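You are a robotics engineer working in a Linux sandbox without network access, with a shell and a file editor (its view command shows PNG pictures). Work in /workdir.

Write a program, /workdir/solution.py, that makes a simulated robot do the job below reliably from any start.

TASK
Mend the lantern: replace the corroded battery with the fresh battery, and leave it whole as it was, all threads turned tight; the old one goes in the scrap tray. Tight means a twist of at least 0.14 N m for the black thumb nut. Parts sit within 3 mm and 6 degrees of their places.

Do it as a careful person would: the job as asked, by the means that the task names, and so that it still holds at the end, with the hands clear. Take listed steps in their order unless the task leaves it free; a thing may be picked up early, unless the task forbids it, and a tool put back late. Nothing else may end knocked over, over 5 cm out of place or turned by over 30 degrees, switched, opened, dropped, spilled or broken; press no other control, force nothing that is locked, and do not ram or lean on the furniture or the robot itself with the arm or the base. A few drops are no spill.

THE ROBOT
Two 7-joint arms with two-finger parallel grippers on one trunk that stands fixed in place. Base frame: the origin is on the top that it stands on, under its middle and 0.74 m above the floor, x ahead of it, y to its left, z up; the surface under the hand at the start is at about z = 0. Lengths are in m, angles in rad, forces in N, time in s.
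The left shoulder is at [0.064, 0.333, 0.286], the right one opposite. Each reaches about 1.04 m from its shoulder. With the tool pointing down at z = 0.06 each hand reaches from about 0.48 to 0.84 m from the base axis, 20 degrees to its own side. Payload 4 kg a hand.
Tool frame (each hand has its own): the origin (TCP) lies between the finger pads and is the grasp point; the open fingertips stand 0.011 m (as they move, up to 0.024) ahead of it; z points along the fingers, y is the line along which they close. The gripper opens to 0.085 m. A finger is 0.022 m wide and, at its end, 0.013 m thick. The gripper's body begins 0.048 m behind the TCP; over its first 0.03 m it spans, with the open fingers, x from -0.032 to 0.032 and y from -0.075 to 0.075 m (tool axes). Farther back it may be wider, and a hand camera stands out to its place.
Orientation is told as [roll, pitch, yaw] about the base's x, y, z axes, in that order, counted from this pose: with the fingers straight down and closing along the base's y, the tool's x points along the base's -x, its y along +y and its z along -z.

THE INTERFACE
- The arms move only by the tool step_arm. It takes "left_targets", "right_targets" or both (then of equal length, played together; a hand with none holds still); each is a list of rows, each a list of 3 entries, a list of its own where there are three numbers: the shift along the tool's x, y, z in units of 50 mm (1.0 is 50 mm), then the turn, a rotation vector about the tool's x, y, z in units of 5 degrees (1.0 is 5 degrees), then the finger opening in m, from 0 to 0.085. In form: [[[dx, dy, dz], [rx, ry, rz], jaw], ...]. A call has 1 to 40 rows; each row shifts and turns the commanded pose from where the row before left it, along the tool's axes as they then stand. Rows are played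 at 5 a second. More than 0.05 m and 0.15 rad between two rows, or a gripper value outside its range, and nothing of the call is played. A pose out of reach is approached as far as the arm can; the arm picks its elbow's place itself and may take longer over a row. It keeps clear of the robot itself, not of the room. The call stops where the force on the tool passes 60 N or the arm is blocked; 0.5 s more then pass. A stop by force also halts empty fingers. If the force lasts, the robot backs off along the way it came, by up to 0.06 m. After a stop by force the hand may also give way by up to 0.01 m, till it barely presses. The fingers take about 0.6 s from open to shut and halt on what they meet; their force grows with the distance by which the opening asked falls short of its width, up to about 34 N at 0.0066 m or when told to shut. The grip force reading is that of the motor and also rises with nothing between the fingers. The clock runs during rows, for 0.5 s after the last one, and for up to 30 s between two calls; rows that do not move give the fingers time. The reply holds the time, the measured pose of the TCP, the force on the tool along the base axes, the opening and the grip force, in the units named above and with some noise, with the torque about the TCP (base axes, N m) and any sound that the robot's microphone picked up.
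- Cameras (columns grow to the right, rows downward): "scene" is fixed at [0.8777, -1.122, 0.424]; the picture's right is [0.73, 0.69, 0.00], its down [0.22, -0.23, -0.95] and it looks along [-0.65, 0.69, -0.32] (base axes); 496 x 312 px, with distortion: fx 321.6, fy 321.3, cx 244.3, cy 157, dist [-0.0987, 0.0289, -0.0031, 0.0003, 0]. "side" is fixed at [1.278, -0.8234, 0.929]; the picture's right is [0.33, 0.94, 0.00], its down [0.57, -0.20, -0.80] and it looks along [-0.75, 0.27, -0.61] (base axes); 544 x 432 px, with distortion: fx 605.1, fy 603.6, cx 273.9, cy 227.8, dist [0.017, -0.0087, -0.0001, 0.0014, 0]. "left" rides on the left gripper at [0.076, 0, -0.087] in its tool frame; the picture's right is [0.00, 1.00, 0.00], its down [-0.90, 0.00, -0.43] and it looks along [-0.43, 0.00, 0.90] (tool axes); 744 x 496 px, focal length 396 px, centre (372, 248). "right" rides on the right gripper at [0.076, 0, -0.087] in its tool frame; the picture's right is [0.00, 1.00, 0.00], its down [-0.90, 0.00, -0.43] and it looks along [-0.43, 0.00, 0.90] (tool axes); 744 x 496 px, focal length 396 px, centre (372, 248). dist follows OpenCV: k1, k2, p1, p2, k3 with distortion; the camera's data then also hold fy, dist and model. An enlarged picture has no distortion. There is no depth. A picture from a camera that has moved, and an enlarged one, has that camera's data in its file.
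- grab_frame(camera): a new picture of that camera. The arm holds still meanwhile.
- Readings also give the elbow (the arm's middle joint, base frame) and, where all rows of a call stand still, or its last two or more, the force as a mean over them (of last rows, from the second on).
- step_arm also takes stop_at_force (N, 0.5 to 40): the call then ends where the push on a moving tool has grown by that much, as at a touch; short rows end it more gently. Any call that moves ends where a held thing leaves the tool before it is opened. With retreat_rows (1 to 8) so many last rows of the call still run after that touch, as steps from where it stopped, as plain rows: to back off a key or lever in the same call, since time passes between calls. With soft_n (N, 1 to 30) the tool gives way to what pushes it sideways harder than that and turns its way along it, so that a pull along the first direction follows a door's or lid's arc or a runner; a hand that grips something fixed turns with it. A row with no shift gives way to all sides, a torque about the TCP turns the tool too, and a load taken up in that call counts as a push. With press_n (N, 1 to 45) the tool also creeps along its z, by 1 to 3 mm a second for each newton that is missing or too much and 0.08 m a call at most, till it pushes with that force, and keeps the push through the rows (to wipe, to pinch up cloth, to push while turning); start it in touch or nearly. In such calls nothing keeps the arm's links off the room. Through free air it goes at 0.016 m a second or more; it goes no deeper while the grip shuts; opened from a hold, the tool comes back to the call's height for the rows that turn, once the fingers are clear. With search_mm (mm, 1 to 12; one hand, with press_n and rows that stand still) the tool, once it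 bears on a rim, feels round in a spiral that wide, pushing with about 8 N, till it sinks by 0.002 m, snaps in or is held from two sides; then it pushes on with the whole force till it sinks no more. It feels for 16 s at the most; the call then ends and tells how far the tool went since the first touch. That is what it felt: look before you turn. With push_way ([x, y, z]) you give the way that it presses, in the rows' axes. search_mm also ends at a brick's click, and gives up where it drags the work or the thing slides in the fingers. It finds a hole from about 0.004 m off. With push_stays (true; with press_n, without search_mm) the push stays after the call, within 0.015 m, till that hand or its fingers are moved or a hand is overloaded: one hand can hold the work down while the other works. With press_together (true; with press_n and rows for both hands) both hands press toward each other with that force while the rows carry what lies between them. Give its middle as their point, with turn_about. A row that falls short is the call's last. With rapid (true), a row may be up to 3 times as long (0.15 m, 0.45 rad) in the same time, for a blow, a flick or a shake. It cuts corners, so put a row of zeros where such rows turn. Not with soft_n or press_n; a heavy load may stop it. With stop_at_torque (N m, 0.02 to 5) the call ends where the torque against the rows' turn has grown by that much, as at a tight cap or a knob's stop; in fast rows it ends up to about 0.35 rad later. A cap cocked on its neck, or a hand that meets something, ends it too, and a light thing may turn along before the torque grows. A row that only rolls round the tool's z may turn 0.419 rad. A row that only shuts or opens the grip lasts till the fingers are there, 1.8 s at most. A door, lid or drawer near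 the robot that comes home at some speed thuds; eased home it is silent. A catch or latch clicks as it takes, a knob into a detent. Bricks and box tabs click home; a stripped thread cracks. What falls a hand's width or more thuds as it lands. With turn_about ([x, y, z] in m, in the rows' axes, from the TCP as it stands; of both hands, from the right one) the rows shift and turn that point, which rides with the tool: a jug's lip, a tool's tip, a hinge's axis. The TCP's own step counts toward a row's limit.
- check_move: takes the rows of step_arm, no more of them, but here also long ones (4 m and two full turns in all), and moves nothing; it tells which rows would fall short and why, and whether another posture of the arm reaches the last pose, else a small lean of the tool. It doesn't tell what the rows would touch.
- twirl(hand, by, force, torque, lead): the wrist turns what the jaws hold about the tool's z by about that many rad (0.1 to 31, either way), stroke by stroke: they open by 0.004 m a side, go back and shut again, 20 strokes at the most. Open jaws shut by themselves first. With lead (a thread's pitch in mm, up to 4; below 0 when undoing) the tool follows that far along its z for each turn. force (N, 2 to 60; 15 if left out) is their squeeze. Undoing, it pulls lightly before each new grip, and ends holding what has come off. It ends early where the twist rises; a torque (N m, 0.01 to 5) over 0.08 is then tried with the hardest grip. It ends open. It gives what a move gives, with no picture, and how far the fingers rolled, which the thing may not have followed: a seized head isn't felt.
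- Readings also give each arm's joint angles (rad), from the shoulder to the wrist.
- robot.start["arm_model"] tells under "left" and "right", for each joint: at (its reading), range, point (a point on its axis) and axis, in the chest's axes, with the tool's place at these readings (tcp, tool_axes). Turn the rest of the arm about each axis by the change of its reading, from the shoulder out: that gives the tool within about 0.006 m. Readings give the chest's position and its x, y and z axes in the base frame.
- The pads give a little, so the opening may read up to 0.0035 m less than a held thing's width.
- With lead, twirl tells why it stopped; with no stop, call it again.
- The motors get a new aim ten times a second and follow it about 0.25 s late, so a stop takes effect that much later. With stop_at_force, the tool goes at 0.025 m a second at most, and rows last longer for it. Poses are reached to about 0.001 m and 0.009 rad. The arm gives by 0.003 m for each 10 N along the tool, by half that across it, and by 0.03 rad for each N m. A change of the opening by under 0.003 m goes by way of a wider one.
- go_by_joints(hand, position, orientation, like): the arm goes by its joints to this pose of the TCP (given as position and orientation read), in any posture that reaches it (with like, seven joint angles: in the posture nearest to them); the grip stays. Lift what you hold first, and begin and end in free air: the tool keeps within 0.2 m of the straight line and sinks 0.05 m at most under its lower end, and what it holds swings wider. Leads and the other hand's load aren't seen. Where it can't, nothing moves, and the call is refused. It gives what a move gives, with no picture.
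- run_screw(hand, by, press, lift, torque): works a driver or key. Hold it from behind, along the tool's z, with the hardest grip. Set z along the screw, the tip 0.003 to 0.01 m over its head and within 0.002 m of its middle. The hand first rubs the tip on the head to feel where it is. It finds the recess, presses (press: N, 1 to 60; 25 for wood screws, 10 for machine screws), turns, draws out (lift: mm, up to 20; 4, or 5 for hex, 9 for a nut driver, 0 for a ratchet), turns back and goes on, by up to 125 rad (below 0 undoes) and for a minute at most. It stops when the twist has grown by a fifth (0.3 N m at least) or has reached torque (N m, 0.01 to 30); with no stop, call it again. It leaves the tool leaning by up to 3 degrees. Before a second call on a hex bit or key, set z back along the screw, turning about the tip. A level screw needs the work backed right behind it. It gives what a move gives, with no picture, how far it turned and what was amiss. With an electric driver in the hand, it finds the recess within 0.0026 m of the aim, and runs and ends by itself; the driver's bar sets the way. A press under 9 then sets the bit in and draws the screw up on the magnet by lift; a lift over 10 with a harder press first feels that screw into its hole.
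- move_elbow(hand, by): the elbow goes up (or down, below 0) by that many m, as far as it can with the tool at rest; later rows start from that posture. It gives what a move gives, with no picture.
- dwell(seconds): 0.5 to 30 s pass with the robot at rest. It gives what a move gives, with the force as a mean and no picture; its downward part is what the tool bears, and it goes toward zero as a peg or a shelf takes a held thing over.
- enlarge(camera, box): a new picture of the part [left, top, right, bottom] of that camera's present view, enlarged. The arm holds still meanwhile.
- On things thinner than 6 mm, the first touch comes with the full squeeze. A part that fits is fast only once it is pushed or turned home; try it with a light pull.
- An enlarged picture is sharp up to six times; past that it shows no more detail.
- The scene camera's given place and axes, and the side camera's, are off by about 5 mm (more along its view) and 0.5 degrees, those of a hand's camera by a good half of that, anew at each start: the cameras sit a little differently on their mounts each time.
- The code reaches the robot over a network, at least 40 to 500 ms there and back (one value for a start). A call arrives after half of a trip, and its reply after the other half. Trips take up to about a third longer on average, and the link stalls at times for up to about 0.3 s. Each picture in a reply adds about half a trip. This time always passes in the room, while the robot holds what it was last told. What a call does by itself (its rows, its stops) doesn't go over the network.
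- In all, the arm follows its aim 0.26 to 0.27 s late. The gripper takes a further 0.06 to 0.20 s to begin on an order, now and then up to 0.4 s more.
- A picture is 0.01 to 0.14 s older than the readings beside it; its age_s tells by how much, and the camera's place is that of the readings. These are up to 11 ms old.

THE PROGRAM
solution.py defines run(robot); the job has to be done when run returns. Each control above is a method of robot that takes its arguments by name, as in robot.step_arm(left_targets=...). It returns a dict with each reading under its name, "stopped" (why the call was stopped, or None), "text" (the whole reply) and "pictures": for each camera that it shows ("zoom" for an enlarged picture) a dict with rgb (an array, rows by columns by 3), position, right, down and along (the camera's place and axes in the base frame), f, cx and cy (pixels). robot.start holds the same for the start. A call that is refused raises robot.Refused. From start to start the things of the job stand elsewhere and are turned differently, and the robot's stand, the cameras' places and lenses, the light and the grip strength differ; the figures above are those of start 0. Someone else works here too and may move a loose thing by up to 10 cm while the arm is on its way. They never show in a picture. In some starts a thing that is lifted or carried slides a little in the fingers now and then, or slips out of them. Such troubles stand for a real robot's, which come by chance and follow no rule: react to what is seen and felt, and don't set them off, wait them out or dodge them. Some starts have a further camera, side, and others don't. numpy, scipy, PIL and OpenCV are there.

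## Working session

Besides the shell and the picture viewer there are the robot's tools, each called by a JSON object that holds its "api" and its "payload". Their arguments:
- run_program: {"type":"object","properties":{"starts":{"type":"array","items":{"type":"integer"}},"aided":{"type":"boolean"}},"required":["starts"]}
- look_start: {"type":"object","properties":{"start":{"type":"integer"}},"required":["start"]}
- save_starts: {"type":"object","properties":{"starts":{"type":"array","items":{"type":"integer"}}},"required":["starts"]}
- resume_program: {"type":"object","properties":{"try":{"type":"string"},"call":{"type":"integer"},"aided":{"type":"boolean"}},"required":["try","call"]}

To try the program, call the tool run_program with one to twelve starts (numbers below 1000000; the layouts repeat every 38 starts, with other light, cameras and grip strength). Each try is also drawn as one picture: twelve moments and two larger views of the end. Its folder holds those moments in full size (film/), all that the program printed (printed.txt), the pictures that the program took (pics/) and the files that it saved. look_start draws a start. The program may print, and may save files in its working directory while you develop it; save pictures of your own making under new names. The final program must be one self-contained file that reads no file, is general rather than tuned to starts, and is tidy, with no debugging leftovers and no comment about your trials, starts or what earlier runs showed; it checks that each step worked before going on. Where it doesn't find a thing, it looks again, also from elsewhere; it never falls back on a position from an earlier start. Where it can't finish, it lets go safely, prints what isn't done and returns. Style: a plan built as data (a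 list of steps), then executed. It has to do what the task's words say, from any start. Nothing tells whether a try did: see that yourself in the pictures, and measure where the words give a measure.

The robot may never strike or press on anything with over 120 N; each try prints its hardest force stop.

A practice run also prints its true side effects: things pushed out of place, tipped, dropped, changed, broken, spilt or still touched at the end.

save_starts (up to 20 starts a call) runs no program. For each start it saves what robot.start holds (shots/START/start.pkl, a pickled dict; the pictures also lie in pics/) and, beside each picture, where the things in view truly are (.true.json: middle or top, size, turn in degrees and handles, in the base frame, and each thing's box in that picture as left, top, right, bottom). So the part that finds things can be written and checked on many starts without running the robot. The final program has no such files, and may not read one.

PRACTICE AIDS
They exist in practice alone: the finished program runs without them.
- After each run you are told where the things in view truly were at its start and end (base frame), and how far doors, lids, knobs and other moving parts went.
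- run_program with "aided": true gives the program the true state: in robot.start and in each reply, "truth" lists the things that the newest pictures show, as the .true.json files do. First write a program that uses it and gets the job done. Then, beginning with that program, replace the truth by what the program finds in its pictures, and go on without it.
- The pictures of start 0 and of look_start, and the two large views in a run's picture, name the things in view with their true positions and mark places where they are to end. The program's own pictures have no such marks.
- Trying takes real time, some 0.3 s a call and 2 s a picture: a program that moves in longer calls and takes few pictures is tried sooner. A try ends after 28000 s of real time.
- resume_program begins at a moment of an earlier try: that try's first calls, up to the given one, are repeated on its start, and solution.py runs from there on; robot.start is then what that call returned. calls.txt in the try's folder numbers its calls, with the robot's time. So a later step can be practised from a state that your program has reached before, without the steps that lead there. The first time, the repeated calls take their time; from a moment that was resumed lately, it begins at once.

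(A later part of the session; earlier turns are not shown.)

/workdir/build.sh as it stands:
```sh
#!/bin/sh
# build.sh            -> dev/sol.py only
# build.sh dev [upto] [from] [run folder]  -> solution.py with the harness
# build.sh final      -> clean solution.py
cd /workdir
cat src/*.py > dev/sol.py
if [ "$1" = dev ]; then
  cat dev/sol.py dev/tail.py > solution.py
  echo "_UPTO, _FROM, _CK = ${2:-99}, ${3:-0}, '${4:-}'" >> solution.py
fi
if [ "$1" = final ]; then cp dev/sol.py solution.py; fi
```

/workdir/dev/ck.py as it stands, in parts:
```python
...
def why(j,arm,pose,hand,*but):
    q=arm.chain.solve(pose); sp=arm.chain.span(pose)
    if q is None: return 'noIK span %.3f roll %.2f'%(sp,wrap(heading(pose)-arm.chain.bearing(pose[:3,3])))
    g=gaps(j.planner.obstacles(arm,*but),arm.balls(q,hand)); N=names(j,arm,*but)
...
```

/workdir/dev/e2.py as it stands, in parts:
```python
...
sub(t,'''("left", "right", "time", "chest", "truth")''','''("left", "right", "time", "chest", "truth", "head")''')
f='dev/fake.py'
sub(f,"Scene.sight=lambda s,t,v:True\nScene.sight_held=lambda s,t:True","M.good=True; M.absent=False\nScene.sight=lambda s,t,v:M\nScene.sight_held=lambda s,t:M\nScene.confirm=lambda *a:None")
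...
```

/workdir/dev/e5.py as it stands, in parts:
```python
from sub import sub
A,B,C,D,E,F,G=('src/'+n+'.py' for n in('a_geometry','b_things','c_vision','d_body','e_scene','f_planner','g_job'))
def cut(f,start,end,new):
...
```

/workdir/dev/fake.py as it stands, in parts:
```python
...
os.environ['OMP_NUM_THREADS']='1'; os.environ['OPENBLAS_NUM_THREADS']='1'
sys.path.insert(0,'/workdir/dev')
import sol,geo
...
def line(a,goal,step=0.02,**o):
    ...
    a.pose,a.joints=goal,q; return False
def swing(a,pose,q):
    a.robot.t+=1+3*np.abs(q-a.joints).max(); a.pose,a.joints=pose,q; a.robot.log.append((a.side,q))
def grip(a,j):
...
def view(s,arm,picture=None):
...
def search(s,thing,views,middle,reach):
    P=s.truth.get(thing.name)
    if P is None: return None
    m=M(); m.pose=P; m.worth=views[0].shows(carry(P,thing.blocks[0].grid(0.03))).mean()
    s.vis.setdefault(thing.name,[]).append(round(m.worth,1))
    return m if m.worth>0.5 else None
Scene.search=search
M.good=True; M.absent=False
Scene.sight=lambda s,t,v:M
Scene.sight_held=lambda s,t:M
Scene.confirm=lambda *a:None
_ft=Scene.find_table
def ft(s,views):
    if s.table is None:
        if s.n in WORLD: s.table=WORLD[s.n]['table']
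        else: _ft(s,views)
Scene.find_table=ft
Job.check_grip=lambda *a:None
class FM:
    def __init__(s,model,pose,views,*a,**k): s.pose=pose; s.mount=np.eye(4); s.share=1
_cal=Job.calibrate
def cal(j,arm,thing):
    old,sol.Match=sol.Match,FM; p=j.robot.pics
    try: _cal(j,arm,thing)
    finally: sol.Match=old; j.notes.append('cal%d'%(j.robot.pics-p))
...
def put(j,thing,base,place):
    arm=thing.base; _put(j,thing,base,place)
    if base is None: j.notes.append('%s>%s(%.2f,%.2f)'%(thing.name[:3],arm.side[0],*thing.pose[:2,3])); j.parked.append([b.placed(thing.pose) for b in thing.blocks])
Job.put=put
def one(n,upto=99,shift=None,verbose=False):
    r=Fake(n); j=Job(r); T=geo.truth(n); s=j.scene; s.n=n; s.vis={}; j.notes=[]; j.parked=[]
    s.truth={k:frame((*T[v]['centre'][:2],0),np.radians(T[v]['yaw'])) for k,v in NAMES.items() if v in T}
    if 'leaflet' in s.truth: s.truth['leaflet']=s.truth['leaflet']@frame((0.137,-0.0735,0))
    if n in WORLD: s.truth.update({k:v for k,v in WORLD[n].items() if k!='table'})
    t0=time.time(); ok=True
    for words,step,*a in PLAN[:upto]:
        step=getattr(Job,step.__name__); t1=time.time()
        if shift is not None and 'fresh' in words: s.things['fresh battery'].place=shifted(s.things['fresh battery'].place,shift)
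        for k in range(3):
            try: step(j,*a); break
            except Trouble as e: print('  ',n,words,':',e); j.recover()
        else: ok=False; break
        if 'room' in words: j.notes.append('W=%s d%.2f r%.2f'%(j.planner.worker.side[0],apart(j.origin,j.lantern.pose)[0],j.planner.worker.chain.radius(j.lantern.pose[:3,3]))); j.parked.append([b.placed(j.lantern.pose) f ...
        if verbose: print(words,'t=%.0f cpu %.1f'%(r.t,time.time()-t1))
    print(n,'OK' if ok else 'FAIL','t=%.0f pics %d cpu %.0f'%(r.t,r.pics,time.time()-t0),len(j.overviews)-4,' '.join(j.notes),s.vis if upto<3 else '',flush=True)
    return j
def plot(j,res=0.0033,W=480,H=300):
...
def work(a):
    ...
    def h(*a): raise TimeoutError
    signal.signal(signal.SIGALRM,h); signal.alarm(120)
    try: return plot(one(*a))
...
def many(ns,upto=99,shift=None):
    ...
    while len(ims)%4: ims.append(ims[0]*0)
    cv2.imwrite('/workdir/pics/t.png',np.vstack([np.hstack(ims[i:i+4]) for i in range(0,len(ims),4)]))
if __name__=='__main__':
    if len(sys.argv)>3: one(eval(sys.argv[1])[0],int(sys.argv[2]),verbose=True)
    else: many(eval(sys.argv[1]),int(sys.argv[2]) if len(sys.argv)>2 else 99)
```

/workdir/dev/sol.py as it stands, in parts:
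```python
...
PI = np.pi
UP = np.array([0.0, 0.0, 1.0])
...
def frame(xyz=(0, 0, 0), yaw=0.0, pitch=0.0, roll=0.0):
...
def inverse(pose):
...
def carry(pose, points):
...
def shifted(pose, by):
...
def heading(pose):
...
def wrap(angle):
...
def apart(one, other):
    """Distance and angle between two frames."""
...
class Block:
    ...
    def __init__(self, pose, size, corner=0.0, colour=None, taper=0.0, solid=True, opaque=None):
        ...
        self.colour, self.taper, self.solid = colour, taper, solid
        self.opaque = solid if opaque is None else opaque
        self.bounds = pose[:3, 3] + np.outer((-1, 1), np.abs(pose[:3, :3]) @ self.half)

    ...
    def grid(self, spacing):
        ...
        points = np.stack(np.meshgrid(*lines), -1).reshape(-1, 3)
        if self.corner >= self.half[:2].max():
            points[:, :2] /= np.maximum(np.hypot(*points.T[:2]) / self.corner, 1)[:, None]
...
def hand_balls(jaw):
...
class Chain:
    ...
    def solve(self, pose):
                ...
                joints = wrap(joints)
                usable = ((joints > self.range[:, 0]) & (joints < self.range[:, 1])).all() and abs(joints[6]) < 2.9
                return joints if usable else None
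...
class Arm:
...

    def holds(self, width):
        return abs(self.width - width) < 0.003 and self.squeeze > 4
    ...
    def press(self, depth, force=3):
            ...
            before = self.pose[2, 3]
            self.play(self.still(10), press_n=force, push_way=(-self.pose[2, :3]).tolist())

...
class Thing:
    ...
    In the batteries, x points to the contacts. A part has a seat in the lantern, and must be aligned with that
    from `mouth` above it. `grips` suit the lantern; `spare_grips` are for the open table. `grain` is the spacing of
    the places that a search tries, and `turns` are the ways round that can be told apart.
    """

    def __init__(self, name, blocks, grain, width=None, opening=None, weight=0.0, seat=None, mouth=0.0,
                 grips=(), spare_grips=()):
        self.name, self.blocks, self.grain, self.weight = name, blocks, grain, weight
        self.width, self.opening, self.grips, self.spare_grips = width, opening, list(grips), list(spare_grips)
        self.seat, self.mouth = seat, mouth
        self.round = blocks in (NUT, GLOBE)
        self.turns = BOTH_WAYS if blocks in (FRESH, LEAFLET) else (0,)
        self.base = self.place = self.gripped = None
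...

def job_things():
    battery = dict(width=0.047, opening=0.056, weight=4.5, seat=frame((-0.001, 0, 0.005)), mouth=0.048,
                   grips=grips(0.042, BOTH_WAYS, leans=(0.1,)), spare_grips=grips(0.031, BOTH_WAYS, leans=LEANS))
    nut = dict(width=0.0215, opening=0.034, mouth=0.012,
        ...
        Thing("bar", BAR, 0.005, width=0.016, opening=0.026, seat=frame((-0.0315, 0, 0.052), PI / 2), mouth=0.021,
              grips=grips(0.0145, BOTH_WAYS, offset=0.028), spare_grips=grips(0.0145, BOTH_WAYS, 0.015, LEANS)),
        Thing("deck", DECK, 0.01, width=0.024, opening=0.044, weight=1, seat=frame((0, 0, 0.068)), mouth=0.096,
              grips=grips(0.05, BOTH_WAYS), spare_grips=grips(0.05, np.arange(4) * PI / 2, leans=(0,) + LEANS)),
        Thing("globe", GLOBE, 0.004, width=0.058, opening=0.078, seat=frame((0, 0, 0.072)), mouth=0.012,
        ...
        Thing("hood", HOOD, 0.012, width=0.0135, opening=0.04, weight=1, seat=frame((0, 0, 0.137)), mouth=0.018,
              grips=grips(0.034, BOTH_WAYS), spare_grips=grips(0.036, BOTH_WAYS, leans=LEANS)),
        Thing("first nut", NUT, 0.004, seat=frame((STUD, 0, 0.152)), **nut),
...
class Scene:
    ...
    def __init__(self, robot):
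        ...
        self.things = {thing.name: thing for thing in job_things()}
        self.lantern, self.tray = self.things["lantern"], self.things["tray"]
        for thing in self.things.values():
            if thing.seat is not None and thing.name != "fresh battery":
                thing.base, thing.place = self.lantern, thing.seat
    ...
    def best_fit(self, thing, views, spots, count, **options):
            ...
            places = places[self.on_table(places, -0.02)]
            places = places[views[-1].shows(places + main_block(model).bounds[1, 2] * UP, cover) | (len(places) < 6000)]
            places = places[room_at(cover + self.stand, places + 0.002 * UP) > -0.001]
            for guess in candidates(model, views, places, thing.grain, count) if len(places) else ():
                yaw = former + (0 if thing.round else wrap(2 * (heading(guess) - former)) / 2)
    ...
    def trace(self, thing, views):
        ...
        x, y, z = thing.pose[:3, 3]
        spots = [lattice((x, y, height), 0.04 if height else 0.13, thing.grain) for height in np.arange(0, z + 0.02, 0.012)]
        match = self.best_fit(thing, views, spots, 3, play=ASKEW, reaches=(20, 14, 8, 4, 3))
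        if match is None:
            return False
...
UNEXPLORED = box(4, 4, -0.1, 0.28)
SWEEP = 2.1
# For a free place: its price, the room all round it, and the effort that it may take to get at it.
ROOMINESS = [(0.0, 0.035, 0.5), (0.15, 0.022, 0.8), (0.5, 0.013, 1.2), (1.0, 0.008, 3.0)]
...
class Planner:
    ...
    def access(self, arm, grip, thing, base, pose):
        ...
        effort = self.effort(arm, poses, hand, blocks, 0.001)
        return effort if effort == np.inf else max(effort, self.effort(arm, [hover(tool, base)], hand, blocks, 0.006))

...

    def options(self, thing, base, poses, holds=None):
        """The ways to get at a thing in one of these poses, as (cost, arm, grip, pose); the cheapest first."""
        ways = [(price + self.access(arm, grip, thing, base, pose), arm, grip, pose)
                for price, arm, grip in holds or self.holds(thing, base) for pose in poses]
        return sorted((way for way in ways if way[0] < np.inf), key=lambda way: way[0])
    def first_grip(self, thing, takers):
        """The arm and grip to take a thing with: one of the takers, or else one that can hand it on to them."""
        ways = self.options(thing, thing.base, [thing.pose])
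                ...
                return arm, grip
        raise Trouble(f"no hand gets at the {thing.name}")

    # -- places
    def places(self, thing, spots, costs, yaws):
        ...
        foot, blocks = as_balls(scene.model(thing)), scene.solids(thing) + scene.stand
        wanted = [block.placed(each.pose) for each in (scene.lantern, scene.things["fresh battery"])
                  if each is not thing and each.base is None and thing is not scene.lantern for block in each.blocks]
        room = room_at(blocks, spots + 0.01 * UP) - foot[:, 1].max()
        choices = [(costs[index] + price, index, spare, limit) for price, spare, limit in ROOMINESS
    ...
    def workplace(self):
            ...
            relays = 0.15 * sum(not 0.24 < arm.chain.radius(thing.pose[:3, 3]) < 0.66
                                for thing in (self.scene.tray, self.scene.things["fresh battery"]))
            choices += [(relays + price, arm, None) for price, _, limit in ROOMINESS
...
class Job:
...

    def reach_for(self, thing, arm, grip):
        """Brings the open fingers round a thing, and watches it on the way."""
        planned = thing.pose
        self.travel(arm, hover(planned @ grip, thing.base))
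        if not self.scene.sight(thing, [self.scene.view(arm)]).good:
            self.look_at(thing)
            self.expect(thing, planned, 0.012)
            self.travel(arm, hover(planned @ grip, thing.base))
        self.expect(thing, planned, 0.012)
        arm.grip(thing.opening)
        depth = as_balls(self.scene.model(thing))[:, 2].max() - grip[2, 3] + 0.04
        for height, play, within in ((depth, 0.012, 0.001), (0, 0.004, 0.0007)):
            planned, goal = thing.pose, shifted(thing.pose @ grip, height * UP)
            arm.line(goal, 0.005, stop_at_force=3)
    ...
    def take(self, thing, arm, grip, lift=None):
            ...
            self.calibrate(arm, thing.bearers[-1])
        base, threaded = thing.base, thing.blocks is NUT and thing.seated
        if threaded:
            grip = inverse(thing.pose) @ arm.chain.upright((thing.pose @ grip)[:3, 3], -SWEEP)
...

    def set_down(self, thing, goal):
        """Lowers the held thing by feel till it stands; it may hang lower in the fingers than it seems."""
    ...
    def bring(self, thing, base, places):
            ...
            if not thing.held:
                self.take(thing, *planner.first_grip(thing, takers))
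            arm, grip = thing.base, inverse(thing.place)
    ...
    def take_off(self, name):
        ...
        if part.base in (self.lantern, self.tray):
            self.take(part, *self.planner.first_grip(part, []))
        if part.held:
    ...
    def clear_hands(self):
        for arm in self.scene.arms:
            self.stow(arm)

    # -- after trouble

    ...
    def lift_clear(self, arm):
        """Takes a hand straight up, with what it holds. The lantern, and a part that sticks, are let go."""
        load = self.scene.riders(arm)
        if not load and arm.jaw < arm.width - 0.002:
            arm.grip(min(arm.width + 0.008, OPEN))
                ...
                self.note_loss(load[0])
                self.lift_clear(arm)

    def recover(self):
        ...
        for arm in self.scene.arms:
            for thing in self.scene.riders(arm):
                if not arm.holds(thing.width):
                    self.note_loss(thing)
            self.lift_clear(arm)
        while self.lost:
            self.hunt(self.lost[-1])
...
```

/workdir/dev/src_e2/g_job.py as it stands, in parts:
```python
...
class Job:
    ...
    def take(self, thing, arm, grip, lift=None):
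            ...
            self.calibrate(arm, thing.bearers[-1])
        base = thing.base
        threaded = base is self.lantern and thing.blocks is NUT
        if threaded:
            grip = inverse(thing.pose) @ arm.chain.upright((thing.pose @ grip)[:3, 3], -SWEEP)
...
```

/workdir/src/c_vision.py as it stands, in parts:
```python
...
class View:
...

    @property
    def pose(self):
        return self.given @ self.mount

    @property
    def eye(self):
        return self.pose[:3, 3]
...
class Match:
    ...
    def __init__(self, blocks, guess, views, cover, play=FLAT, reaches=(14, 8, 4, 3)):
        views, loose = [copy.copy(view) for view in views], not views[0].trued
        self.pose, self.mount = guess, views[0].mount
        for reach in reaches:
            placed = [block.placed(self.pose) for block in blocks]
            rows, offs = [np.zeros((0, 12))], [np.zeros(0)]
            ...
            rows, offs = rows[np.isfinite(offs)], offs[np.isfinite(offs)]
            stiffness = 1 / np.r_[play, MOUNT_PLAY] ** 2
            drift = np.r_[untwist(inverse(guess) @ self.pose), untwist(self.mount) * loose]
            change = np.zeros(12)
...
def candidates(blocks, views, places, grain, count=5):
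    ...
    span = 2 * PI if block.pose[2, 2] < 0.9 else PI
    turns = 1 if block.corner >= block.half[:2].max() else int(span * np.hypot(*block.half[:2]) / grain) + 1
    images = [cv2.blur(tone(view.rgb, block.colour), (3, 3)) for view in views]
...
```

```bash
cd /workdir/dev; cat >> sub.py <<'E'
A,B,C,D,E,F,G=('src/'+n+'.py' for n in('a_geometry','b_things','c_vision','d_body','e_scene','f_planner','g_job'))
def cut(f,start,end,new):
    s=open('/workdir/'+f).read(); assert s.count(start)==1,(start,s.count(start)); a=s.index(start); b=s.index(end,a) if end else len(s)
    open('/workdir/'+f,'w').write(s[:a]+new+s[b:])
E
cat > e6.py <<'E'
from sub import *
sub(A,'''        self.opaque = solid if opaque is None else opaque
''','''        self.opaque, self.round = solid if opaque is None else opaque, corner >= self.half[:2].max()
''')
sub(A,'if self.corner >= self.half[:2].max():','if self.round:',0)
sub(C,'turns = 1 if block.corner >= block.half[:2].max() else','turns = 1 if block.round else')
sub(C,'''        self.pose, self.mount = guess, views[0].mount
''','''        self.pose, self.mount = guess, views[0].mount
        stiffness = 1 / np.r_[play[:5], 1e-5 if all(block.round for block in blocks) else play[5], MOUNT_PLAY] ** 2
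''')
sub(C,'''            stiffness = 1 / np.r_[play, MOUNT_PLAY] ** 2
''','')
sub(E,'''            places = places[views[-1].shows(places + main_block(model).bounds[1, 2] * UP, cover) | (len(places) < 6000)]
            places = places[room_at(cover + self.stand, places + 0.002 * UP) > -0.001]
''','''            if len(places):
                shown = np.any([view.shows(places + main_block(model).bounds[1, 2] * UP, cover) for view in views], 0)
                places = places[shown & (room_at(cover + self.stand, places + 0.002 * UP) > -0.001)]
''')
sub(E,'''        spots = [lattice((x, y, height), 0.04 if height else 0.13, thing.grain) for height in np.arange(0, z + 0.02, 0.012)]
''','''        spots = [lattice((x, y, height), 0.04 if height else 0.13, thing.grain)
                 for height in np.arange(0, min(z and z + thing.mouth, 0.17) + 0.02, 0.012)]
''')
sub(G,'''        base, threaded = thing.base, thing.blocks is NUT and thing.seated
''','''        base = thing.base
        threaded = thing.blocks is NUT and base is self.lantern and np.hypot(*(thing.place - thing.seat)[:2, 3]) < 0.006
''')
sub(G,'''        load = self.scene.riders(arm)
        if not load and arm.jaw <''','''        for thing in self.scene.riders(arm):
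            if not arm.holds(thing.width):
                self.note_loss(thing)
        load = self.scene.riders(arm)
        if not load and arm.jaw <''')
sub(G,'''            for thing in self.scene.riders(arm):
                if not arm.holds(thing.width):
                    self.note_loss(thing)
            self.lift_clear(arm)
''','''            self.lift_clear(arm)
''')
sub(G,'''        for arm in self.scene.arms:
            for thing in self.scene.riders(arm):
                self.set_aside''','''        for arm in self.scene.arms:
            self.lift_clear(arm)
            for thing in self.scene.riders(arm):
                self.set_aside''')
f='dev/fake.py'
sub(f,'''def swing(a,pose,q):
    a.robot.t+=1+3*np.abs(q-a.joints).max(); a.pose,a.joints=pose,q;''','''def swing(a,q):
    a.robot.t+=1+3*np.abs(q-a.joints).max(); a.pose,a.joints=a.chain.forward(q)[0],q;''')
sub(f,'''Job.put=put
''','''Job.put=put
_reach=Job.reach_for
def reach(j,thing,arm,grip):
    if thing.base is None and thing.name==j.victim:
        j.victim=None; j.travel(arm,hover(thing.pose@grip,None)); s=j.scene
        for _ in range(100):
            a=j.rng.uniform(0,2*PI); P=shifted(thing.pose,j.rng.uniform(0.05,0.1)*np.array([np.cos(a),np.sin(a),0]))@frame(yaw=0 if thing.round else j.rng.uniform(-0.15,0.15))
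            B=moved_balls(P,as_balls(s.model(thing)))
            if clearance(s.solids(thing)+s.stand,B)>0.008 and s.on_table(B[:,:3],0.005).all():
                thing.place=P; j.notes.append('MOVED %s(%.2f,%.2f)'%(thing.name,*P[:2,3])); raise Trouble('moved')
    if not np.allclose(grip[2,2],-1,atol=0.01): j.notes.append('lean%.2f'%np.arccos(-grip[2,2]))
    _reach(j,thing,arm,grip)
Job.reach_for=reach
''')
sub(f,'def one(n,upto=99,shift=None,verbose=False):','def one(n,upto=99,seed=None,verbose=False):')
sub(f,"j.notes=[]; j.parked=[]\n","j.notes=[]; j.parked=[]\n    j.rng=np.random.default_rng([n,seed or 0]); j.victim=None if seed is None else j.rng.choice(['lantern','fresh battery','fresh battery','bar','deck','globe','hood','first nut','second nut'])\n")
sub(f,'''        if shift is not None and 'fresh' in words: s.things['fresh battery'].place=shifted(s.things['fresh battery'].place,shift)
        for k in range(3):
            try: step(j,*a); break
            except Trouble as e: print('  ',n,words,':',e); j.recover()
''','''        j.planner.unbar()
        for k in range(3):
            try:
                if k: j.recover()
                step(j,*a); break
            except Trouble as e:
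                if str(e)!='moved': print('  ',n,words,':',e)
''')
sub(f,'''    print(n,'OK' if ok''','''    if ok and upto>22: j.notes.append('back%.3f/%.2f'%apart(j.origin,j.lantern.pose))
    if not ok: pickle.dump(n,open('/tmp/failed','wb'))
    if verbose==2: return j
    print(n,'OK' if ok''')
sub(f,"many(eval(sys.argv[1]),int(sys.argv[2]) if len(sys.argv)>2 else 99)","many(eval(sys.argv[1]),int(sys.argv[2]) if len(sys.argv)>2 else 99,eval(os.environ.get('SEED','None')))")
sub(f,"int(sys.argv[2]),verbose=True)","int(sys.argv[2]),eval(os.environ.get('SEED','None')),verbose=True)")
sub(f,"try: _cal(j,arm,thing)","try: return _cal(j,arm,thing)")
sub(f,"signal.alarm(120)","signal.alarm(240)")
sub(f,"j.notes.append('%s>%s(%.2f,%.2f)'%(thing.name[:3],arm.side[0],*thing.pose[:2,3]))","j.notes.append('%s>%s'%(thing.name[:2],arm.side[0]))")
E
python e6.py; cd ..; ./build.sh; cd dev; time python -u fake.py "[0]" 99 v
```

```text
find the table t=6 cpu 0.2
find the things on it t=62 cpu 3.0
make room to work on the lantern t=125 cpu 2.0
true up the hand's camera t=158 cpu 0.4
take off the first nut t=303 cpu 0.4
take off the second nut t=442 cpu 0.6
take off the hood t=489 cpu 0.5
take off the globe t=530 cpu 0.4
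take off the deck t=577 cpu 0.6
see which way the battery lies t=584 cpu 0.5
take out the bar t=632 cpu 2.1
scrap the corroded battery t=693 cpu 3.7
put in the fresh battery t=745 cpu 0.9
put back the bar t=805 cpu 2.5
put back the deck t=853 cpu 0.7
put back the globe t=899 cpu 1.0
put back the hood t=959 cpu 0.9
screw on the second nut t=1099 cpu 1.3
screw on the first nut t=1241 cpu 1.2
tighten the first nut t=1268 cpu 0.1
tighten the second nut t=1293 cpu 0.1
return the lantern to its place t=1333 cpu 0.7
take the hands away t=1338 cpu 0.0
0 OK t=1338 pics 90 cpu 24 5 cal4 W=r d0.06 r0.28 cal4 fi>r se>r ho>r gl>r de>r ba>r back0.000/0.00 
real	0m24.367s
user	0m24.275s
sys	0m0.085s
```

```bash
cd /workdir/dev; time python -u fake.py "list(range(20))" 99 2>&1 | cut -c1-230
```

```text
1 OK t=1313 pics 90 cpu 21 5 cal4 W=r d0.07 r0.28 cal4 fi>r se>r ho>r gl>r de>r ba>r back0.000/0.00 
0 OK t=1338 pics 90 cpu 26 5 cal4 W=r d0.06 r0.28 cal4 fi>r se>r ho>r gl>r de>r ba>r back0.000/0.00 
2 OK t=1282 pics 83 cpu 26 5 W=r d0.00 r0.30 cal4 fi>r se>r ho>r gl>r de>r ba>r lean0.35 fr>r back0.000/0.00 
3 OK t=1233 pics 80 cpu 26 5 W=l d0.00 r0.32 cal4 fi>l se>l ho>l gl>l de>l ba>l back0.000/0.00 
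4 OK t=1327 pics 90 cpu 29 5 cal4 W=r d0.09 r0.28 cal4 fi>r se>r ho>r gl>r de>r ba>r back0.000/0.00 
5 OK t=1377 pics 90 cpu 29 5 cal4 W=r d0.31 r0.53 cal4 fi>r se>r ho>r gl>r de>r ba>r back0.000/0.00 
6 OK t=1378 pics 91 cpu 38 6 cal4 lean0.35 W=r d0.17 r0.29 cal4 fi>r se>r ho>r gl>r de>r ba>r back0.000/0.00 
7 OK t=1411 pics 93 cpu 36 5 cal4 W=r d0.08 r0.28 cal4 fi>r se>r ho>r gl>r de>r ba>r lean0.60 fr>r back0.000/0.00 
8 OK t=1371 pics 92 cpu 36 4 cal4 W=r d0.06 r0.28 cal4 fi>r se>r ho>r gl>r de>r ba>r lean0.35 fr>r back0.000/0.00 
9 OK t=1354 pics 90 cpu 36 5 cal4 lean0.35 W=r d0.10 r0.28 cal4 fi>r se>r ho>r gl>r de>r ba>r back0.000/0.00 
10 OK t=1399 pics 90 cpu 32 5 cal4 lean0.35 W=r d0.12 r0.27 cal4 fi>r se>r ho>r gl>r de>r ba>r back0.000/0.00 
11 OK t=1456 pics 93 cpu 27 5 cal4 W=r d0.03 r0.32 cal4 fi>r se>r ho>r gl>r de>r ba>r lean0.30 fr>r back0.000/0.00 
13 OK t=1420 pics 90 cpu 26 5 cal4 lean0.35 W=r d0.08 r0.27 cal4 fi>r se>r ho>r gl>r de>r ba>r back0.000/0.00 
12 OK t=1393 pics 91 cpu 35 6 cal4 W=r d0.06 r0.28 cal4 fi>r se>r ho>r gl>r de>r ba>r back0.000/0.00 
15 OK t=1385 pics 90 cpu 22 5 cal4 W=r d0.06 r0.27 cal4 fi>r se>r ho>r gl>r de>r ba>r back0.000/0.00 
14 OK t=1425 pics 90 cpu 35 5 cal4 W=l d0.04 r0.53 cal4 fi>l se>l ho>l gl>l de>l ba>l back0.000/0.00 
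17 OK t=1459 pics 93 cpu 36 5 cal4 W=r d0.07 r0.27 cal4 fi>r se>r ho>r gl>r de>r ba>r lean0.75 fr>r back0.000/0.00 
16 OK t=1578 pics 100 cpu 54 5 cal4 W=l d0.03 r0.53 cal4 fi>l se>l ho>l gl>l de>l ba>l co>l cal4 lean0.30 lean0.60 fr>r back0.000/0.00 
18 OK t=1364 pics 90 cpu 29 5 cal4 W=r d0.08 r0.27 cal4 fi>r se>r ho>r gl>r de>r ba>r back0.000/0.00 
19 OK t=1493 pics 87 cpu 33 5 W=r d0.00 r0.45 cal4 fi>r se>r ho>r gl>r de>r ba>r co>r cal4 lean0.60 back0.000/0.00 
real	5m26.137s
user	10m22.669s
sys	0m0.416s
```

```bash
cd /workdir/dev; time SEED=1 python -u fake.py "list(range(20,38))" 99 2>&1 | cut -c1-230 | sed 's/fi>r se>r ho>r gl>r de>r ba>r/R/; s/fi>l se>l ho>l gl>l de>l ba>l/L/'
```

```text
   21 put in the fresh battery : no hand gets at the fresh battery
   21 put in the fresh battery : no hand gets at the fresh battery
   21 put in the fresh battery : no hand gets at the fresh battery
21 FAIL t=732 pics 49 cpu 16 6 cal4 W=r d0.10 r0.27 cal4 R 
20 OK t=1467 pics 95 cpu 25 6 cal4 lean0.35 W=r d0.10 r0.28 cal4 R MOVED fresh battery(0.19,-0.48) lean0.35 fr>r back0.000/0.00 
22 OK t=1361 pics 90 cpu 29 4 cal4 lean0.35 W=r d0.12 r0.28 cal4 R MOVED second nut(0.41,-0.43) back0.000/0.00 
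23 OK t=1395 pics 81 cpu 28 5 W=l d0.00 r0.43 cal4 L MOVED hood(-0.20,0.14) back0.000/0.00 
24 OK t=1461 pics 87 cpu 23 5 W=r d0.00 r0.35 cal4 R MOVED fresh battery(0.06,0.22) cal3 lean0.60 fr>l back0.000/0.00 
25 OK t=1560 pics 97 cpu 35 5 cal4 lean0.30 W=l d0.02 r0.50 cal4 L co>l lean0.30 MOVED bar(0.26,-0.21) lean0.35 ba>l back0.000/0.00 
26 OK t=1438 pics 88 cpu 33 5 W=r d0.00 r0.41 cal4 R cal4 lean0.35 fr>l MOVED hood(-0.30,-0.38) back0.000/0.00 
28 OK t=1344 pics 90 cpu 20 4 cal4 W=r d0.08 r0.28 cal4 R MOVED hood(0.64,-0.56) back0.000/0.00 
27 OK t=1685 pics 100 cpu 55 4 cal4 MOVED lantern(0.11,-0.18) lean0.30 W=l d0.18 r0.47 cal4 L co>l cal4 lean0.55 fr>l lean0.60 back0.000/0.00 
29 OK t=1418 pics 95 cpu 25 6 cal4 W=r d0.06 r0.28 cal4 R lean0.35 fr>r MOVED second nut(0.25,-0.56) back0.000/0.00 
30 OK t=1377 pics 91 cpu 21 5 cal4 lean0.60 W=r d0.34 r0.39 cal4 R MOVED first nut(0.44,-0.66) lean0.60 back0.000/0.00 
31 OK t=1412 pics 92 cpu 22 6 cal4 lean0.60 W=r d0.14 r0.28 cal4 R MOVED bar(0.42,-0.34) lean0.35 back0.000/0.00 
   32 put in the fresh battery : no hand gets at the fresh battery
   32 put in the fresh battery : no hand gets at the fresh battery
   32 put in the fresh battery : no hand gets at the fresh battery
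32 FAIL t=716 pics 41 cpu 18 5 W=l d0.00 r0.47 cal4 L 
   33 put in the fresh battery : no hand gets at the fresh battery
   33 put in the fresh battery : no hand gets at the fresh battery
33 FAIL t=789 pics 48 cpu 23 5 cal4 lean0.35 W=l d0.12 r0.54 cal4 L MOVED fresh battery(0.05,-0.19) 
   34 put back the hood : no hand gets at the hood
   34 put back the hood : no hand gets at the hood
34 FAIL t=1263 pics 78 cpu 36 5 cal4 lean0.30 W=r d0.00 r0.49 cal4 R co>r cal4 fr>l MOVED hood(-0.41,-0.28) 
35 OK t=1443 pics 95 cpu 29 6 cal4 lean0.35 W=r d0.10 r0.28 cal4 R MOVED bar(0.61,-0.21) lean0.35 ba>r back0.000/0.00 
37 OK t=1426 pics 91 cpu 31 5 cal4 W=r d0.13 r0.28 cal4 R MOVED first nut(0.57,-0.57) back0.000/0.00 
36 OK t=1452 pics 94 cpu 42 5 cal4 MOVED lantern(0.17,-0.18) W=l d0.06 r0.52 cal4 L co>l lean0.35 fr>r back0.000/0.00 
real	4m20.626s
user	8m24.052s
sys	0m0.335s
```

```bash
cd /workdir/dev; cat > fw.py <<'E'
from fake import *
np.set_printoptions(suppress=True,linewidth=200,precision=3)
def names(j,arm,*but):
    s=j.scene; idle=s.other(arm)
    out=[t.name[:6]+str(i) for t in s.things.values() if t.known and not any(b in (arm,*but) for b in t.bearers) for i,_ in enumerate(t.blocks)]
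    return out+['stand%d'%i for i in range(len(s.stand))]+['wall']+['idle%d'%i for i in range(4)]
def why(j,arm,pose,hand,*but):
    q=arm.chain.solve(pose); sp=arm.chain.span(pose)
    if q is None: return 'noIK span %.3f roll %.2f'%(sp,wrap(heading(pose)-arm.chain.bearing(pose[:3,3])))
    g=gaps(j.planner.obstacles(arm,*but),arm.balls(q,hand)); N=names(j,arm,*but)
    return 'span %.3f q7 %.2f %s'%(sp,q[6],'' if j.planner.posture(arm,pose) is not None else 'SECTOR ')+' '.join('%s %.3f'%(N[i],g[i]) for i in np.argsort(g)[:1])
def whyaccess(j,t):
    for _,arm,grip in j.planner.holds(t,t.base):
        tool=t.pose@grip; but=(t,t.base) if t.base is j.lantern else (t,)
        w=why(j,arm,tool,hand_balls(t.opening),*but)
        if w.startswith('noIK') and not 0.25<arm.chain.span(tool)<0.71: continue
        a=j.planner.access(arm,grip,t,t.base,t.pose)
        print(arm.side[0],'lean%.2f'%np.arccos(-grip[2,2]),w,'|',why(j,arm,hover(tool,t.base),hand_balls(t.opening),*but),'| %.2f'%a, 'route' if a<9 and j.planner.route(arm,hover(tool,t.base)) else '')
def job(a):
    import io,contextlib
    o=io.StringIO()
    with contextlib.redirect_stdout(o):
        j=one(a[0],a[3] if len(a)>3 else 99,a[1],verbose=2)
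    o=io.StringIO()
    with contextlib.redirect_stdout(o):
        t=j.things[a[2]]; print(a,t.pose[:3,3],[round(x.chain.radius(t.pose[:3,3]),3) for x in j.scene.arms]); whyaccess(j,t)
    im=plot(j,0.0025,640,400)
    Ti=inverse(j.scene.table); q=carry(Ti,t.blocks[0].placed(t.pose).grid(0.01))
    cv2.polylines(im,[cv2.convexHull(np.rint(np.stack([320+q[:,0]/0.0025,180-q[:,1]/0.0025],-1)).astype(np.int32))],True,(255,0,255),2)
    return o.getvalue(),im
if __name__=='__main__':
    from multiprocessing import Pool
    with Pool(2) as p: R=p.map(job,eval(sys.argv[1]),1)
    for t,_ in R: print(t)
    ims=[r[1] for r in R]
    if len(ims)%2: ims.append(ims[0]*0)
    cv2.imwrite('/workdir/pics/t.png',np.vstack([np.hstack(ims[i:i+2]) for i in range(0,len(ims),2)]))
E
python fw.py "[(21,1,'fresh battery'),(32,1,'fresh battery'),(33,1,'fresh battery'),(34,1,'hood')]"
```

```text
(21, 1, 'fresh battery') [ 0.405 -0.381 -0.   ] [np.float64(0.79), np.float64(0.349)]
r lean0.10 span 0.334 q7 -2.18 lanter3 -0.002 | span 0.370 q7 -2.30 lanter7 0.032 | inf 
r lean0.10 span 0.382 q7 0.54 lanter4 -0.001 | span 0.414 q7 0.59 lanter7 0.028 | inf 
r lean0.30 span 0.430 q7 -2.76 lanter4 -0.000 | span 0.456 q7 -2.69 lanter7 0.023 | inf 
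r lean0.30 span 0.287 q7 2.38 lanter4 -0.001 | span 0.325 q7 1.33 lanter7 0.035 | inf 
r lean0.35 span 0.277 q7 -0.48 lanter4 -0.002 | span 0.314 q7 -1.65 lanter7 0.036 | inf 
r lean0.35 span 0.442 q7 0.35 lanter3 -0.001 | span 0.466 q7 0.43 lanter7 0.023 | inf 
r lean0.55 span 0.491 q7 -2.85 lanter4 -0.001 | span 0.507 q7 -2.78 lanter7 0.023 | inf 
r lean0.60 span 0.503 q7 0.28 globe1 -0.008 | span 0.517 q7 0.35 lanter7 0.023 | inf 
r lean0.75 span 0.537 q7 -2.89 lanter4 -0.002 | span 0.545 q7 -2.82 lanter7 0.023 | inf 
r lean0.75 span 0.537 q7 0.26 globe1 -0.009 | span 0.545 q7 0.32 lanter7 0.023 | inf 

(32, 1, 'fresh battery') [ 0.024  0.099 -0.   ] [np.float64(0.234), np.float64(0.431)]
l lean0.10 noIK span 0.250 roll -1.49 | span 0.297 q7 1.25 stand2 0.010 | inf 
l lean0.30 noIK span 0.251 roll -1.51 | span 0.293 q7 2.22 stand1 0.023 | inf 
l lean0.30 span 0.265 q7 -2.78 stand1 -0.010 | span 0.305 q7 -2.31 stand2 0.006 | inf 
l lean0.35 span 0.270 q7 0.31 stand1 -0.010 | span 0.308 q7 0.75 stand2 0.006 | inf 
l lean0.35 span 0.255 q7 -0.25 stand1 -0.014 | span 0.295 q7 -0.83 stand1 0.023 | inf 
l lean0.55 noIK span 0.278 roll -1.52 | span 0.305 q7 2.60 stand1 0.023 | inf 
l lean0.55 noIK span 0.299 roll 1.68 | span 0.325 q7 -2.63 stand2 0.006 | inf 
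l lean0.60 span 0.307 q7 0.14 stand1 -0.009 | span 0.330 q7 0.46 stand2 0.006 | inf 
l lean0.60 span 0.285 q7 -0.07 stand1 -0.014 | span 0.309 q7 -0.49 stand1 0.023 | inf 
l lean0.75 noIK span 0.308 roll -1.53 | span 0.321 q7 2.79 stand1 0.023 | inf 
l lean0.75 noIK span 0.334 roll 1.68 | span 0.345 q7 -2.79 stand2 0.006 | inf 
l lean0.75 span 0.334 q7 0.10 stand1 -0.008 | span 0.345 q7 0.35 stand2 0.006 | inf 
l lean0.75 span 0.308 q7 -0.02 stand1 -0.014 | span 0.321 q7 -0.35 stand1 0.023 | inf 
r lean0.10 span 0.444 q7 1.21 stand1 -0.012 | span 0.472 q7 1.26 stand2 0.010 | inf 
r lean0.10 span 0.434 q7 -1.51 stand1 -0.012 | span 0.462 q7 -1.57 stand2 0.018 | inf 
r lean0.30 span 0.429 q7 2.09 stand1 -0.014 | span 0.455 q7 1.89 stand1 0.023 | inf 
r lean0.30 span 0.459 q7 -2.27 stand2 -0.019 | span 0.483 q7 -2.13 stand2 -0.008 | inf 
r lean0.35 span 0.464 q7 0.81 stand2 -0.028 | span 0.487 q7 0.95 stand2 -0.017 | inf 
r lean0.35 span 0.430 q7 -0.96 stand1 -0.014 | span 0.455 q7 -1.17 stand1 0.023 | inf 
r lean0.55 span 0.437 q7 2.47 stand1 -0.014 | span 0.455 q7 2.23 stand1 0.023 | inf 
r lean0.55 span 0.488 q7 -2.51 stand2 -0.057 | span 0.504 q7 -2.36 stand2 -0.054 | inf 
r lean0.60 span 0.494 q7 0.60 stand2 -0.069 | span 0.508 q7 0.75 stand2 -0.054 | inf 
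r lean0.60 span 0.440 q7 -0.61 stand1 -0.014 | span 0.456 q7 -0.86 stand1 0.023 | inf 
r lean0.75 span 0.451 q7 2.66 stand1 -0.014 | span 0.460 q7 2.43 stand1 0.023 | inf 
r lean0.75 span 0.514 q7 -2.62 stand2 -0.053 | span 0.522 q7 -2.48 stand2 -0.050 | inf 
r lean0.75 span 0.514 q7 0.52 stand2 -0.053 | span 0.522 q7 0.66 stand2 -0.050 | inf 
r lean0.75 span 0.451 q7 -0.48 stand1 -0.014 | span 0.460 q7 -0.71 stand1 0.023 | inf 

(33, 1, 'fresh battery') [ 0.052 -0.188 -0.   ] [np.float64(0.518), np.float64(0.142)]
l lean0.10 span 0.531 q7 -1.22 globe1 -0.009 | span 0.555 q7 -1.25 stand7 -0.000 | inf 
l lean0.10 span 0.519 q7 1.61 globe1 -0.010 | span 0.542 q7 1.65 stand7 0.004 | inf 
l lean0.30 span 0.511 q7 -1.89 globe1 -0.011 | span 0.533 q7 -1.75 stand7 0.010 | inf 
l lean0.30 span 0.548 q7 2.17 globe1 -0.011 | span 0.568 q7 2.08 stand7 -0.001 | inf 
l lean0.35 span 0.553 q7 -0.92 globe1 -0.011 | span 0.573 q7 -1.02 stand7 -0.001 | inf 
l lean0.35 span 0.510 q7 1.17 globe1 -0.011 | span 0.531 q7 1.32 stand7 0.012 | inf 
l lean0.55 span 0.512 q7 -2.25 stand2 -0.030 | span 0.528 q7 -2.06 stand2 -0.022 | inf 
l lean0.55 span 0.576 q7 2.37 globe1 -0.010 | span 0.590 q7 2.25 stand7 -0.001 | inf 
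l lean0.60 span 0.583 q7 -0.75 globe1 -0.010 | span 0.595 q7 -0.86 stand7 -0.001 | inf 
l lean0.60 span 0.514 q7 0.84 stand2 -0.039 | span 0.528 q7 1.03 stand2 -0.033 | inf 
l lean0.75 span 0.521 q7 -2.45 stand2 -0.061 | span 0.529 q7 -2.25 stand2 -0.054 | inf 
l lean0.75 span 0.602 q7 2.46 globe1 -0.008 | span 0.609 q7 2.34 stand7 -0.001 | inf 
l lean0.75 span 0.602 q7 -0.68 globe1 -0.008 | span 0.609 q7 -0.80 stand7 -0.001 | inf 
l lean0.75 span 0.521 q7 0.70 stand2 -0.061 | span 0.529 q7 0.89 stand2 -0.054 | inf 
r lean0.60 span 0.259 q7 -0.03 globe1 -0.011 | span 0.285 q7 0.28 stand7 0.022 | inf 
r lean0.75 noIK span 0.292 roll -1.90 | noIK span 0.305 roll -1.90 | inf 
r lean0.75 span 0.292 q7 -0.02 globe1 -0.012 | span 0.305 q7 0.20 stand7 0.028 | inf 

(34, 1, 'hood') [-0.407 -0.279  0.   ] [np.float64(0.767), np.float64(0.469)]
r lean0.00 noIK span 0.474 roll 2.92 | noIK span 0.500 roll 2.92 | inf 
r lean0.00 span 0.474 q7 -0.22 wall 0.004 | span 0.500 q7 -0.22 wall 0.004 | inf 
r lean0.30 noIK span 0.565 roll 2.92 | noIK span 0.585 roll 2.92 | inf 
r lean0.30 noIK span 0.381 roll -0.23 | noIK span 0.410 roll -0.23 | inf 
r lean0.35 noIK span 0.366 roll 2.92 | noIK span 0.394 roll 2.92 | inf 
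r lean0.35 span 0.580 q7 -0.15 wall -0.053 | span 0.598 q7 -0.16 wall -0.054 | inf 
r lean0.55 noIK span 0.635 roll 2.92 | noIK span 0.647 roll 2.92 | inf 
r lean0.55 noIK span 0.308 roll -0.23 | noIK span 0.333 roll -0.23 | inf 
r lean0.60 noIK span 0.295 roll 2.91 | noIK span 0.318 roll 2.91 | inf 
r lean0.60 span 0.648 q7 -0.14 wall -0.121 | span 0.659 q7 -0.15 wall -0.121 | inf 
r lean0.75 noIK span 0.685 roll 2.92 | noIK span 0.691 roll 2.92 | inf 
r lean0.75 noIK span 0.260 roll -0.23 | noIK span 0.275 roll -0.23 | inf 
r lean0.75 noIK span 0.260 roll 2.91 | noIK span 0.275 roll 2.91 | inf 
r lean0.75 span 0.685 q7 -0.14 wall -0.143 | span 0.691 q7 -0.16 wall -0.143 | inf 
```

View /workdir/pics/t.png

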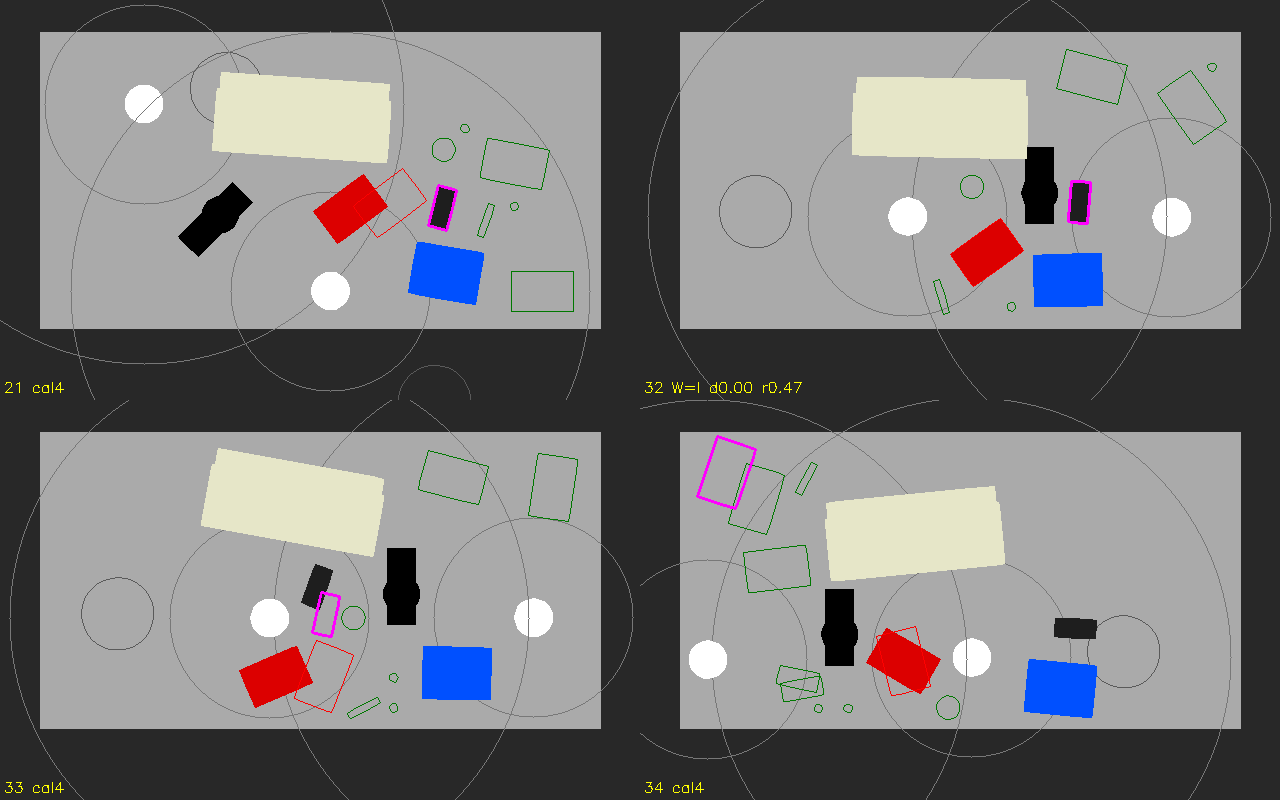

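```bash
cd /workdir/dev; cat > e7.py <<'E'
from sub import *
sub(D,'abs(joints[6]) < 2.9','abs(joints[6]) < 2.97')
sub(E,'''                 grips=(), spare_grips=()):''','''                 grips=(), spare_grips=(), crown=None):''')
sub(E,'''        self.seat, self.mouth = seat, mouth
''','''        self.seat, self.mouth = seat, mouth
        self.presses = grips(crown + 0.012, ALL_ROUND, leans=(0,) + LEANS[:4]) if crown else []
''')
sub(E,'''`grips` suit the lantern; `spare_grips` are for the open table. `grain` is the spacing of
    the places that a search tries, and `turns` are the ways round that can be told apart.
''','''`grips` suit the lantern; `spare_grips` are for the open table. `crown` is the height of a
    flat top by which it can be slid. `grain` is the spacing of the places that a search tries, and `turns` are the
    ways round that can be told apart.
''')
sub(E,'''seat=frame((-0.001, 0, 0.005)), mouth=0.048,
''','''seat=frame((-0.001, 0, 0.005)), mouth=0.048, crown=0.047,
''')
sub(E,'''              grips=grips(0.0145, BOTH_WAYS, offset=0.028), spare_grips=grips(0.0145, BOTH_WAYS, 0.015, LEANS)),''',
'''              grips=grips(0.0145, BOTH_WAYS, 0.028), spare_grips=grips(0.0145, BOTH_WAYS, 0.015, LEANS), crown=0.014),''')
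sub(E,'''spare_grips=grips(0.036, BOTH_WAYS, leans=LEANS)),''','''spare_grips=grips(0.036, BOTH_WAYS, leans=LEANS), crown=0.044),''')
sub(E,'grips(0.05, np.arange(4) * PI / 2, leans=(0,) + LEANS)','grips(0.05, ALL_ROUND, leans=(0,) + LEANS[:4])')
sub(F,'[hover(tool, base)], hand, blocks, 0.006))','[hover(tool, base)], hand, blocks, 0.003))')
sub(F,'''        raise Trouble(f"no hand gets at the {thing.name}")
''','''        return None

    def slide(self, thing):
        """An arm, a way to press on a thing that no hand gets round, and the nearest pose where one does; or None."""
        scene, start = self.scene, thing.pose
        foot, blocks = as_balls(thing.blocks), scene.solids(thing) + scene.stand
        least = np.minimum(gaps(blocks, moved_balls(start, foot)) - 0.001, 0.01)
        ways = self.options(thing, None, [start], self.priced(thing.presses))
        shifts = sorted(lattice(np.zeros(3), 0.15, 0.025), key=np.linalg.norm)
        for limit, shift in itertools.product((0.8, 2.5), shifts if ways else ()):
            path = [shifted(start, share * shift) for share in np.linspace(0.2, 1, 5)]
            if (all((gaps(blocks, moved_balls(pose, foot)) > least).all() for pose in path)
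                    and scene.on_table(carry(path[-1], foot[:, :3]), 0.01).all()
                    and all(any(way[0] < limit for way in self.options(thing, None, [pose])) for pose in path[:2:-1])):
                for _, arm, press, _ in ways:
                    if (all(self.access(arm, press, thing, None, pose) < 3 for pose in path)
                            and self.route(arm, hover(start @ press, None))):
                        return arm, press, path[-1]
        return None
''')
cut(F,'    def holds(self','    def options(','''    def priced(self, holds):
        """These grips for either arm, each with a price: the working arm and an upright hand are cheapest."""
        return [(0.4 * (arm is not self.worker) + 4 * (1 + grip[2, 2]), arm, grip)
                for arm in self.scene.arms for grip in holds]

    def holds(self, thing, base):
        """The arms and grips that may serve for a thing on this base, each with a price."""
        if base is self.scene.lantern:
            return [(0.0, self.worker, grip) for grip in thing.grips]
        return self.priced(thing.grips + thing.spare_grips)

''')
sub(F,'for price, arm, grip in holds or self.holds(thing, base) for pose in poses]','for price, arm, grip in (self.holds(thing, base) if holds is None else holds) for pose in poses]')
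sub(F,'''one of the takers, or else one that can hand it on to them."""''','''one of the takers, else one that can hand it on; or None."""''')
sub(F,'''        wanted = [block.placed(each.pose) for each in (scene.lantern, scene.things["fresh battery"])
                  if each is not thing and each.base is None and thing is not scene.lantern for block in each.blocks]
''','''        wanted = [block.placed(each.pose) for each, room in ((scene.lantern, LANTERN), (scene.fresh, BATTERY_ROOM))
                  if each is not thing and each.base is None for block in room]
''')
sub(F,'SWEEP = 2.1\n','BATTERY_ROOM = FRESH + [box(0.06, 0.13, 0.06, 0.3)]\nSWEEP = 2.1\n')
sub(F,'(self.scene.tray, self.scene.things["fresh battery"])','(self.scene.tray, self.scene.fresh)')
sub(E,'''self.lantern, self.tray = self.things["lantern"], self.things["tray"]''','''self.lantern, self.tray, self.fresh = (self.things[name] for name in ("lantern", "tray", "fresh battery"))''')
sub(E,'''thing.name != "fresh battery"''','''thing is not self.fresh''')
sub(G,'''    def set_down(self''','''    def slide(self, thing):
        """Presses on a thing with the shut fingers, and slides it over the table to where a hand gets round it."""
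        way = self.planner.slide(thing)
        if way is None:
            raise Trouble(f"no hand gets at the {thing.name}")
        arm, press, goal = way
        self.hover_over(thing, arm, press)
        arm.grip(0)
        arm.go(shifted(thing.pose @ press, 0.01 * UP), step=0.005, stop_at_force=3)
        if not arm.touch(0.02):
            raise Trouble(f"the {thing.name} is not under the fingers")
        force, before = 8 + 2 * thing.weight, arm.pose
        arm.press(0.01, force)
        arm.line(shifted(arm.pose, goal[:3, 3] - thing.pose[:3, 3]), 0.004, press_n=force, push_way=arm.downward)
        thing.rest(None, shifted(thing.pose, (arm.pose - before)[:3, 3] * (1, 1, 0)))
        arm.play(arm.relax() + arm.rise(0.02))
        self.lift_clear(arm)
        self.look_at(thing)

    def pick_up(self, thing, takers):
        way = self.planner.first_grip(thing, takers)
        if way is None and thing.base is None:
            self.slide(thing)
            way = self.planner.first_grip(thing, takers)
        if way is None:
            raise Trouble(f"no hand gets at the {thing.name}")
        self.take(thing, *way)

    def set_down(self''')
sub(G,'''    def reach_for(self, thing, arm, grip):
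        """Brings the open fingers round a thing, and watches it on the way."""
        planned = thing.pose
''','''    def hover_over(self, thing, arm, grip):
        """Brings a hand over a thing, and makes sure that it is still there."""
        planned = thing.pose
''')
sub(G,'''        self.expect(thing, planned, 0.012)
        arm.grip(thing.opening)
''','''        self.expect(thing, planned, 0.012)

    def reach_for(self, thing, arm, grip):
        """Brings the open fingers round a thing, and watches it on the way."""
        self.hover_over(thing, arm, grip)
        arm.grip(thing.opening)
''')
sub(G,'self.take(thing, *planner.first_grip(thing, takers))','self.pick_up(thing, takers)')
sub(G,'self.take(part, *self.planner.first_grip(part, []))','self.pick_up(part, [])')
sub(D,'push_way=(-self.pose[2, :3]).tolist()','push_way=self.downward',0)
sub(D,'''    def holds(self''','''    @property
    def downward(self):
        """Straight down, in the tool's axes."""
        return (-self.pose[2, :3]).tolist()

    def holds(self''')
sub('dev/fake.py','''Job.reach_for=reach
''','''Job.reach_for=reach
def slide(j,thing):
    way=j.planner.slide(thing)
    if way is None: raise Trouble('no slide')
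    arm,press,goal=way; j.hover_over(thing,arm,press); j.notes.append('SLIDE %s %s %.2f lean%.2f'%(thing.name,arm.side[0],apart(goal,thing.pose)[0],np.arccos(-press[2,2])))
    thing.place=goal; arm.go(hover(goal@press,None)); j.look_at(thing)
Job.slide=slide
''')
E
python e7.py; cd ..; ./build.sh; cd dev; time SEED=1 python -u fake.py "[21,32,33,34]" 99 2>&1 | cut -c1-230 | sed 's/fi>r se>r ho>r gl>r de>r ba>r/R/; s/fi>l se>l ho>l gl>l de>l ba>l/L/'
```

```text
(21, 99, 1) CRASH [('__init__', 1256), ('__init__', 786), ('job_things', 766), ('__init__', 714)] TypeError("'list' object is not callable")
(32, 99, 1) CRASH [('__init__', 1256), ('__init__', 786), ('job_things', 766), ('__init__', 714)] TypeError("'list' object is not callable")
(33, 99, 1) CRASH [('__init__', 1256), ('__init__', 786), ('job_things', 766), ('__init__', 714)] TypeError("'list' object is not callable")
(34, 99, 1) CRASH [('__init__', 1256), ('__init__', 786), ('job_things', 766), ('__init__', 714)] TypeError("'list' object is not callable")
real	0m0.618s
user	0m0.553s
sys	0m0.086s
```

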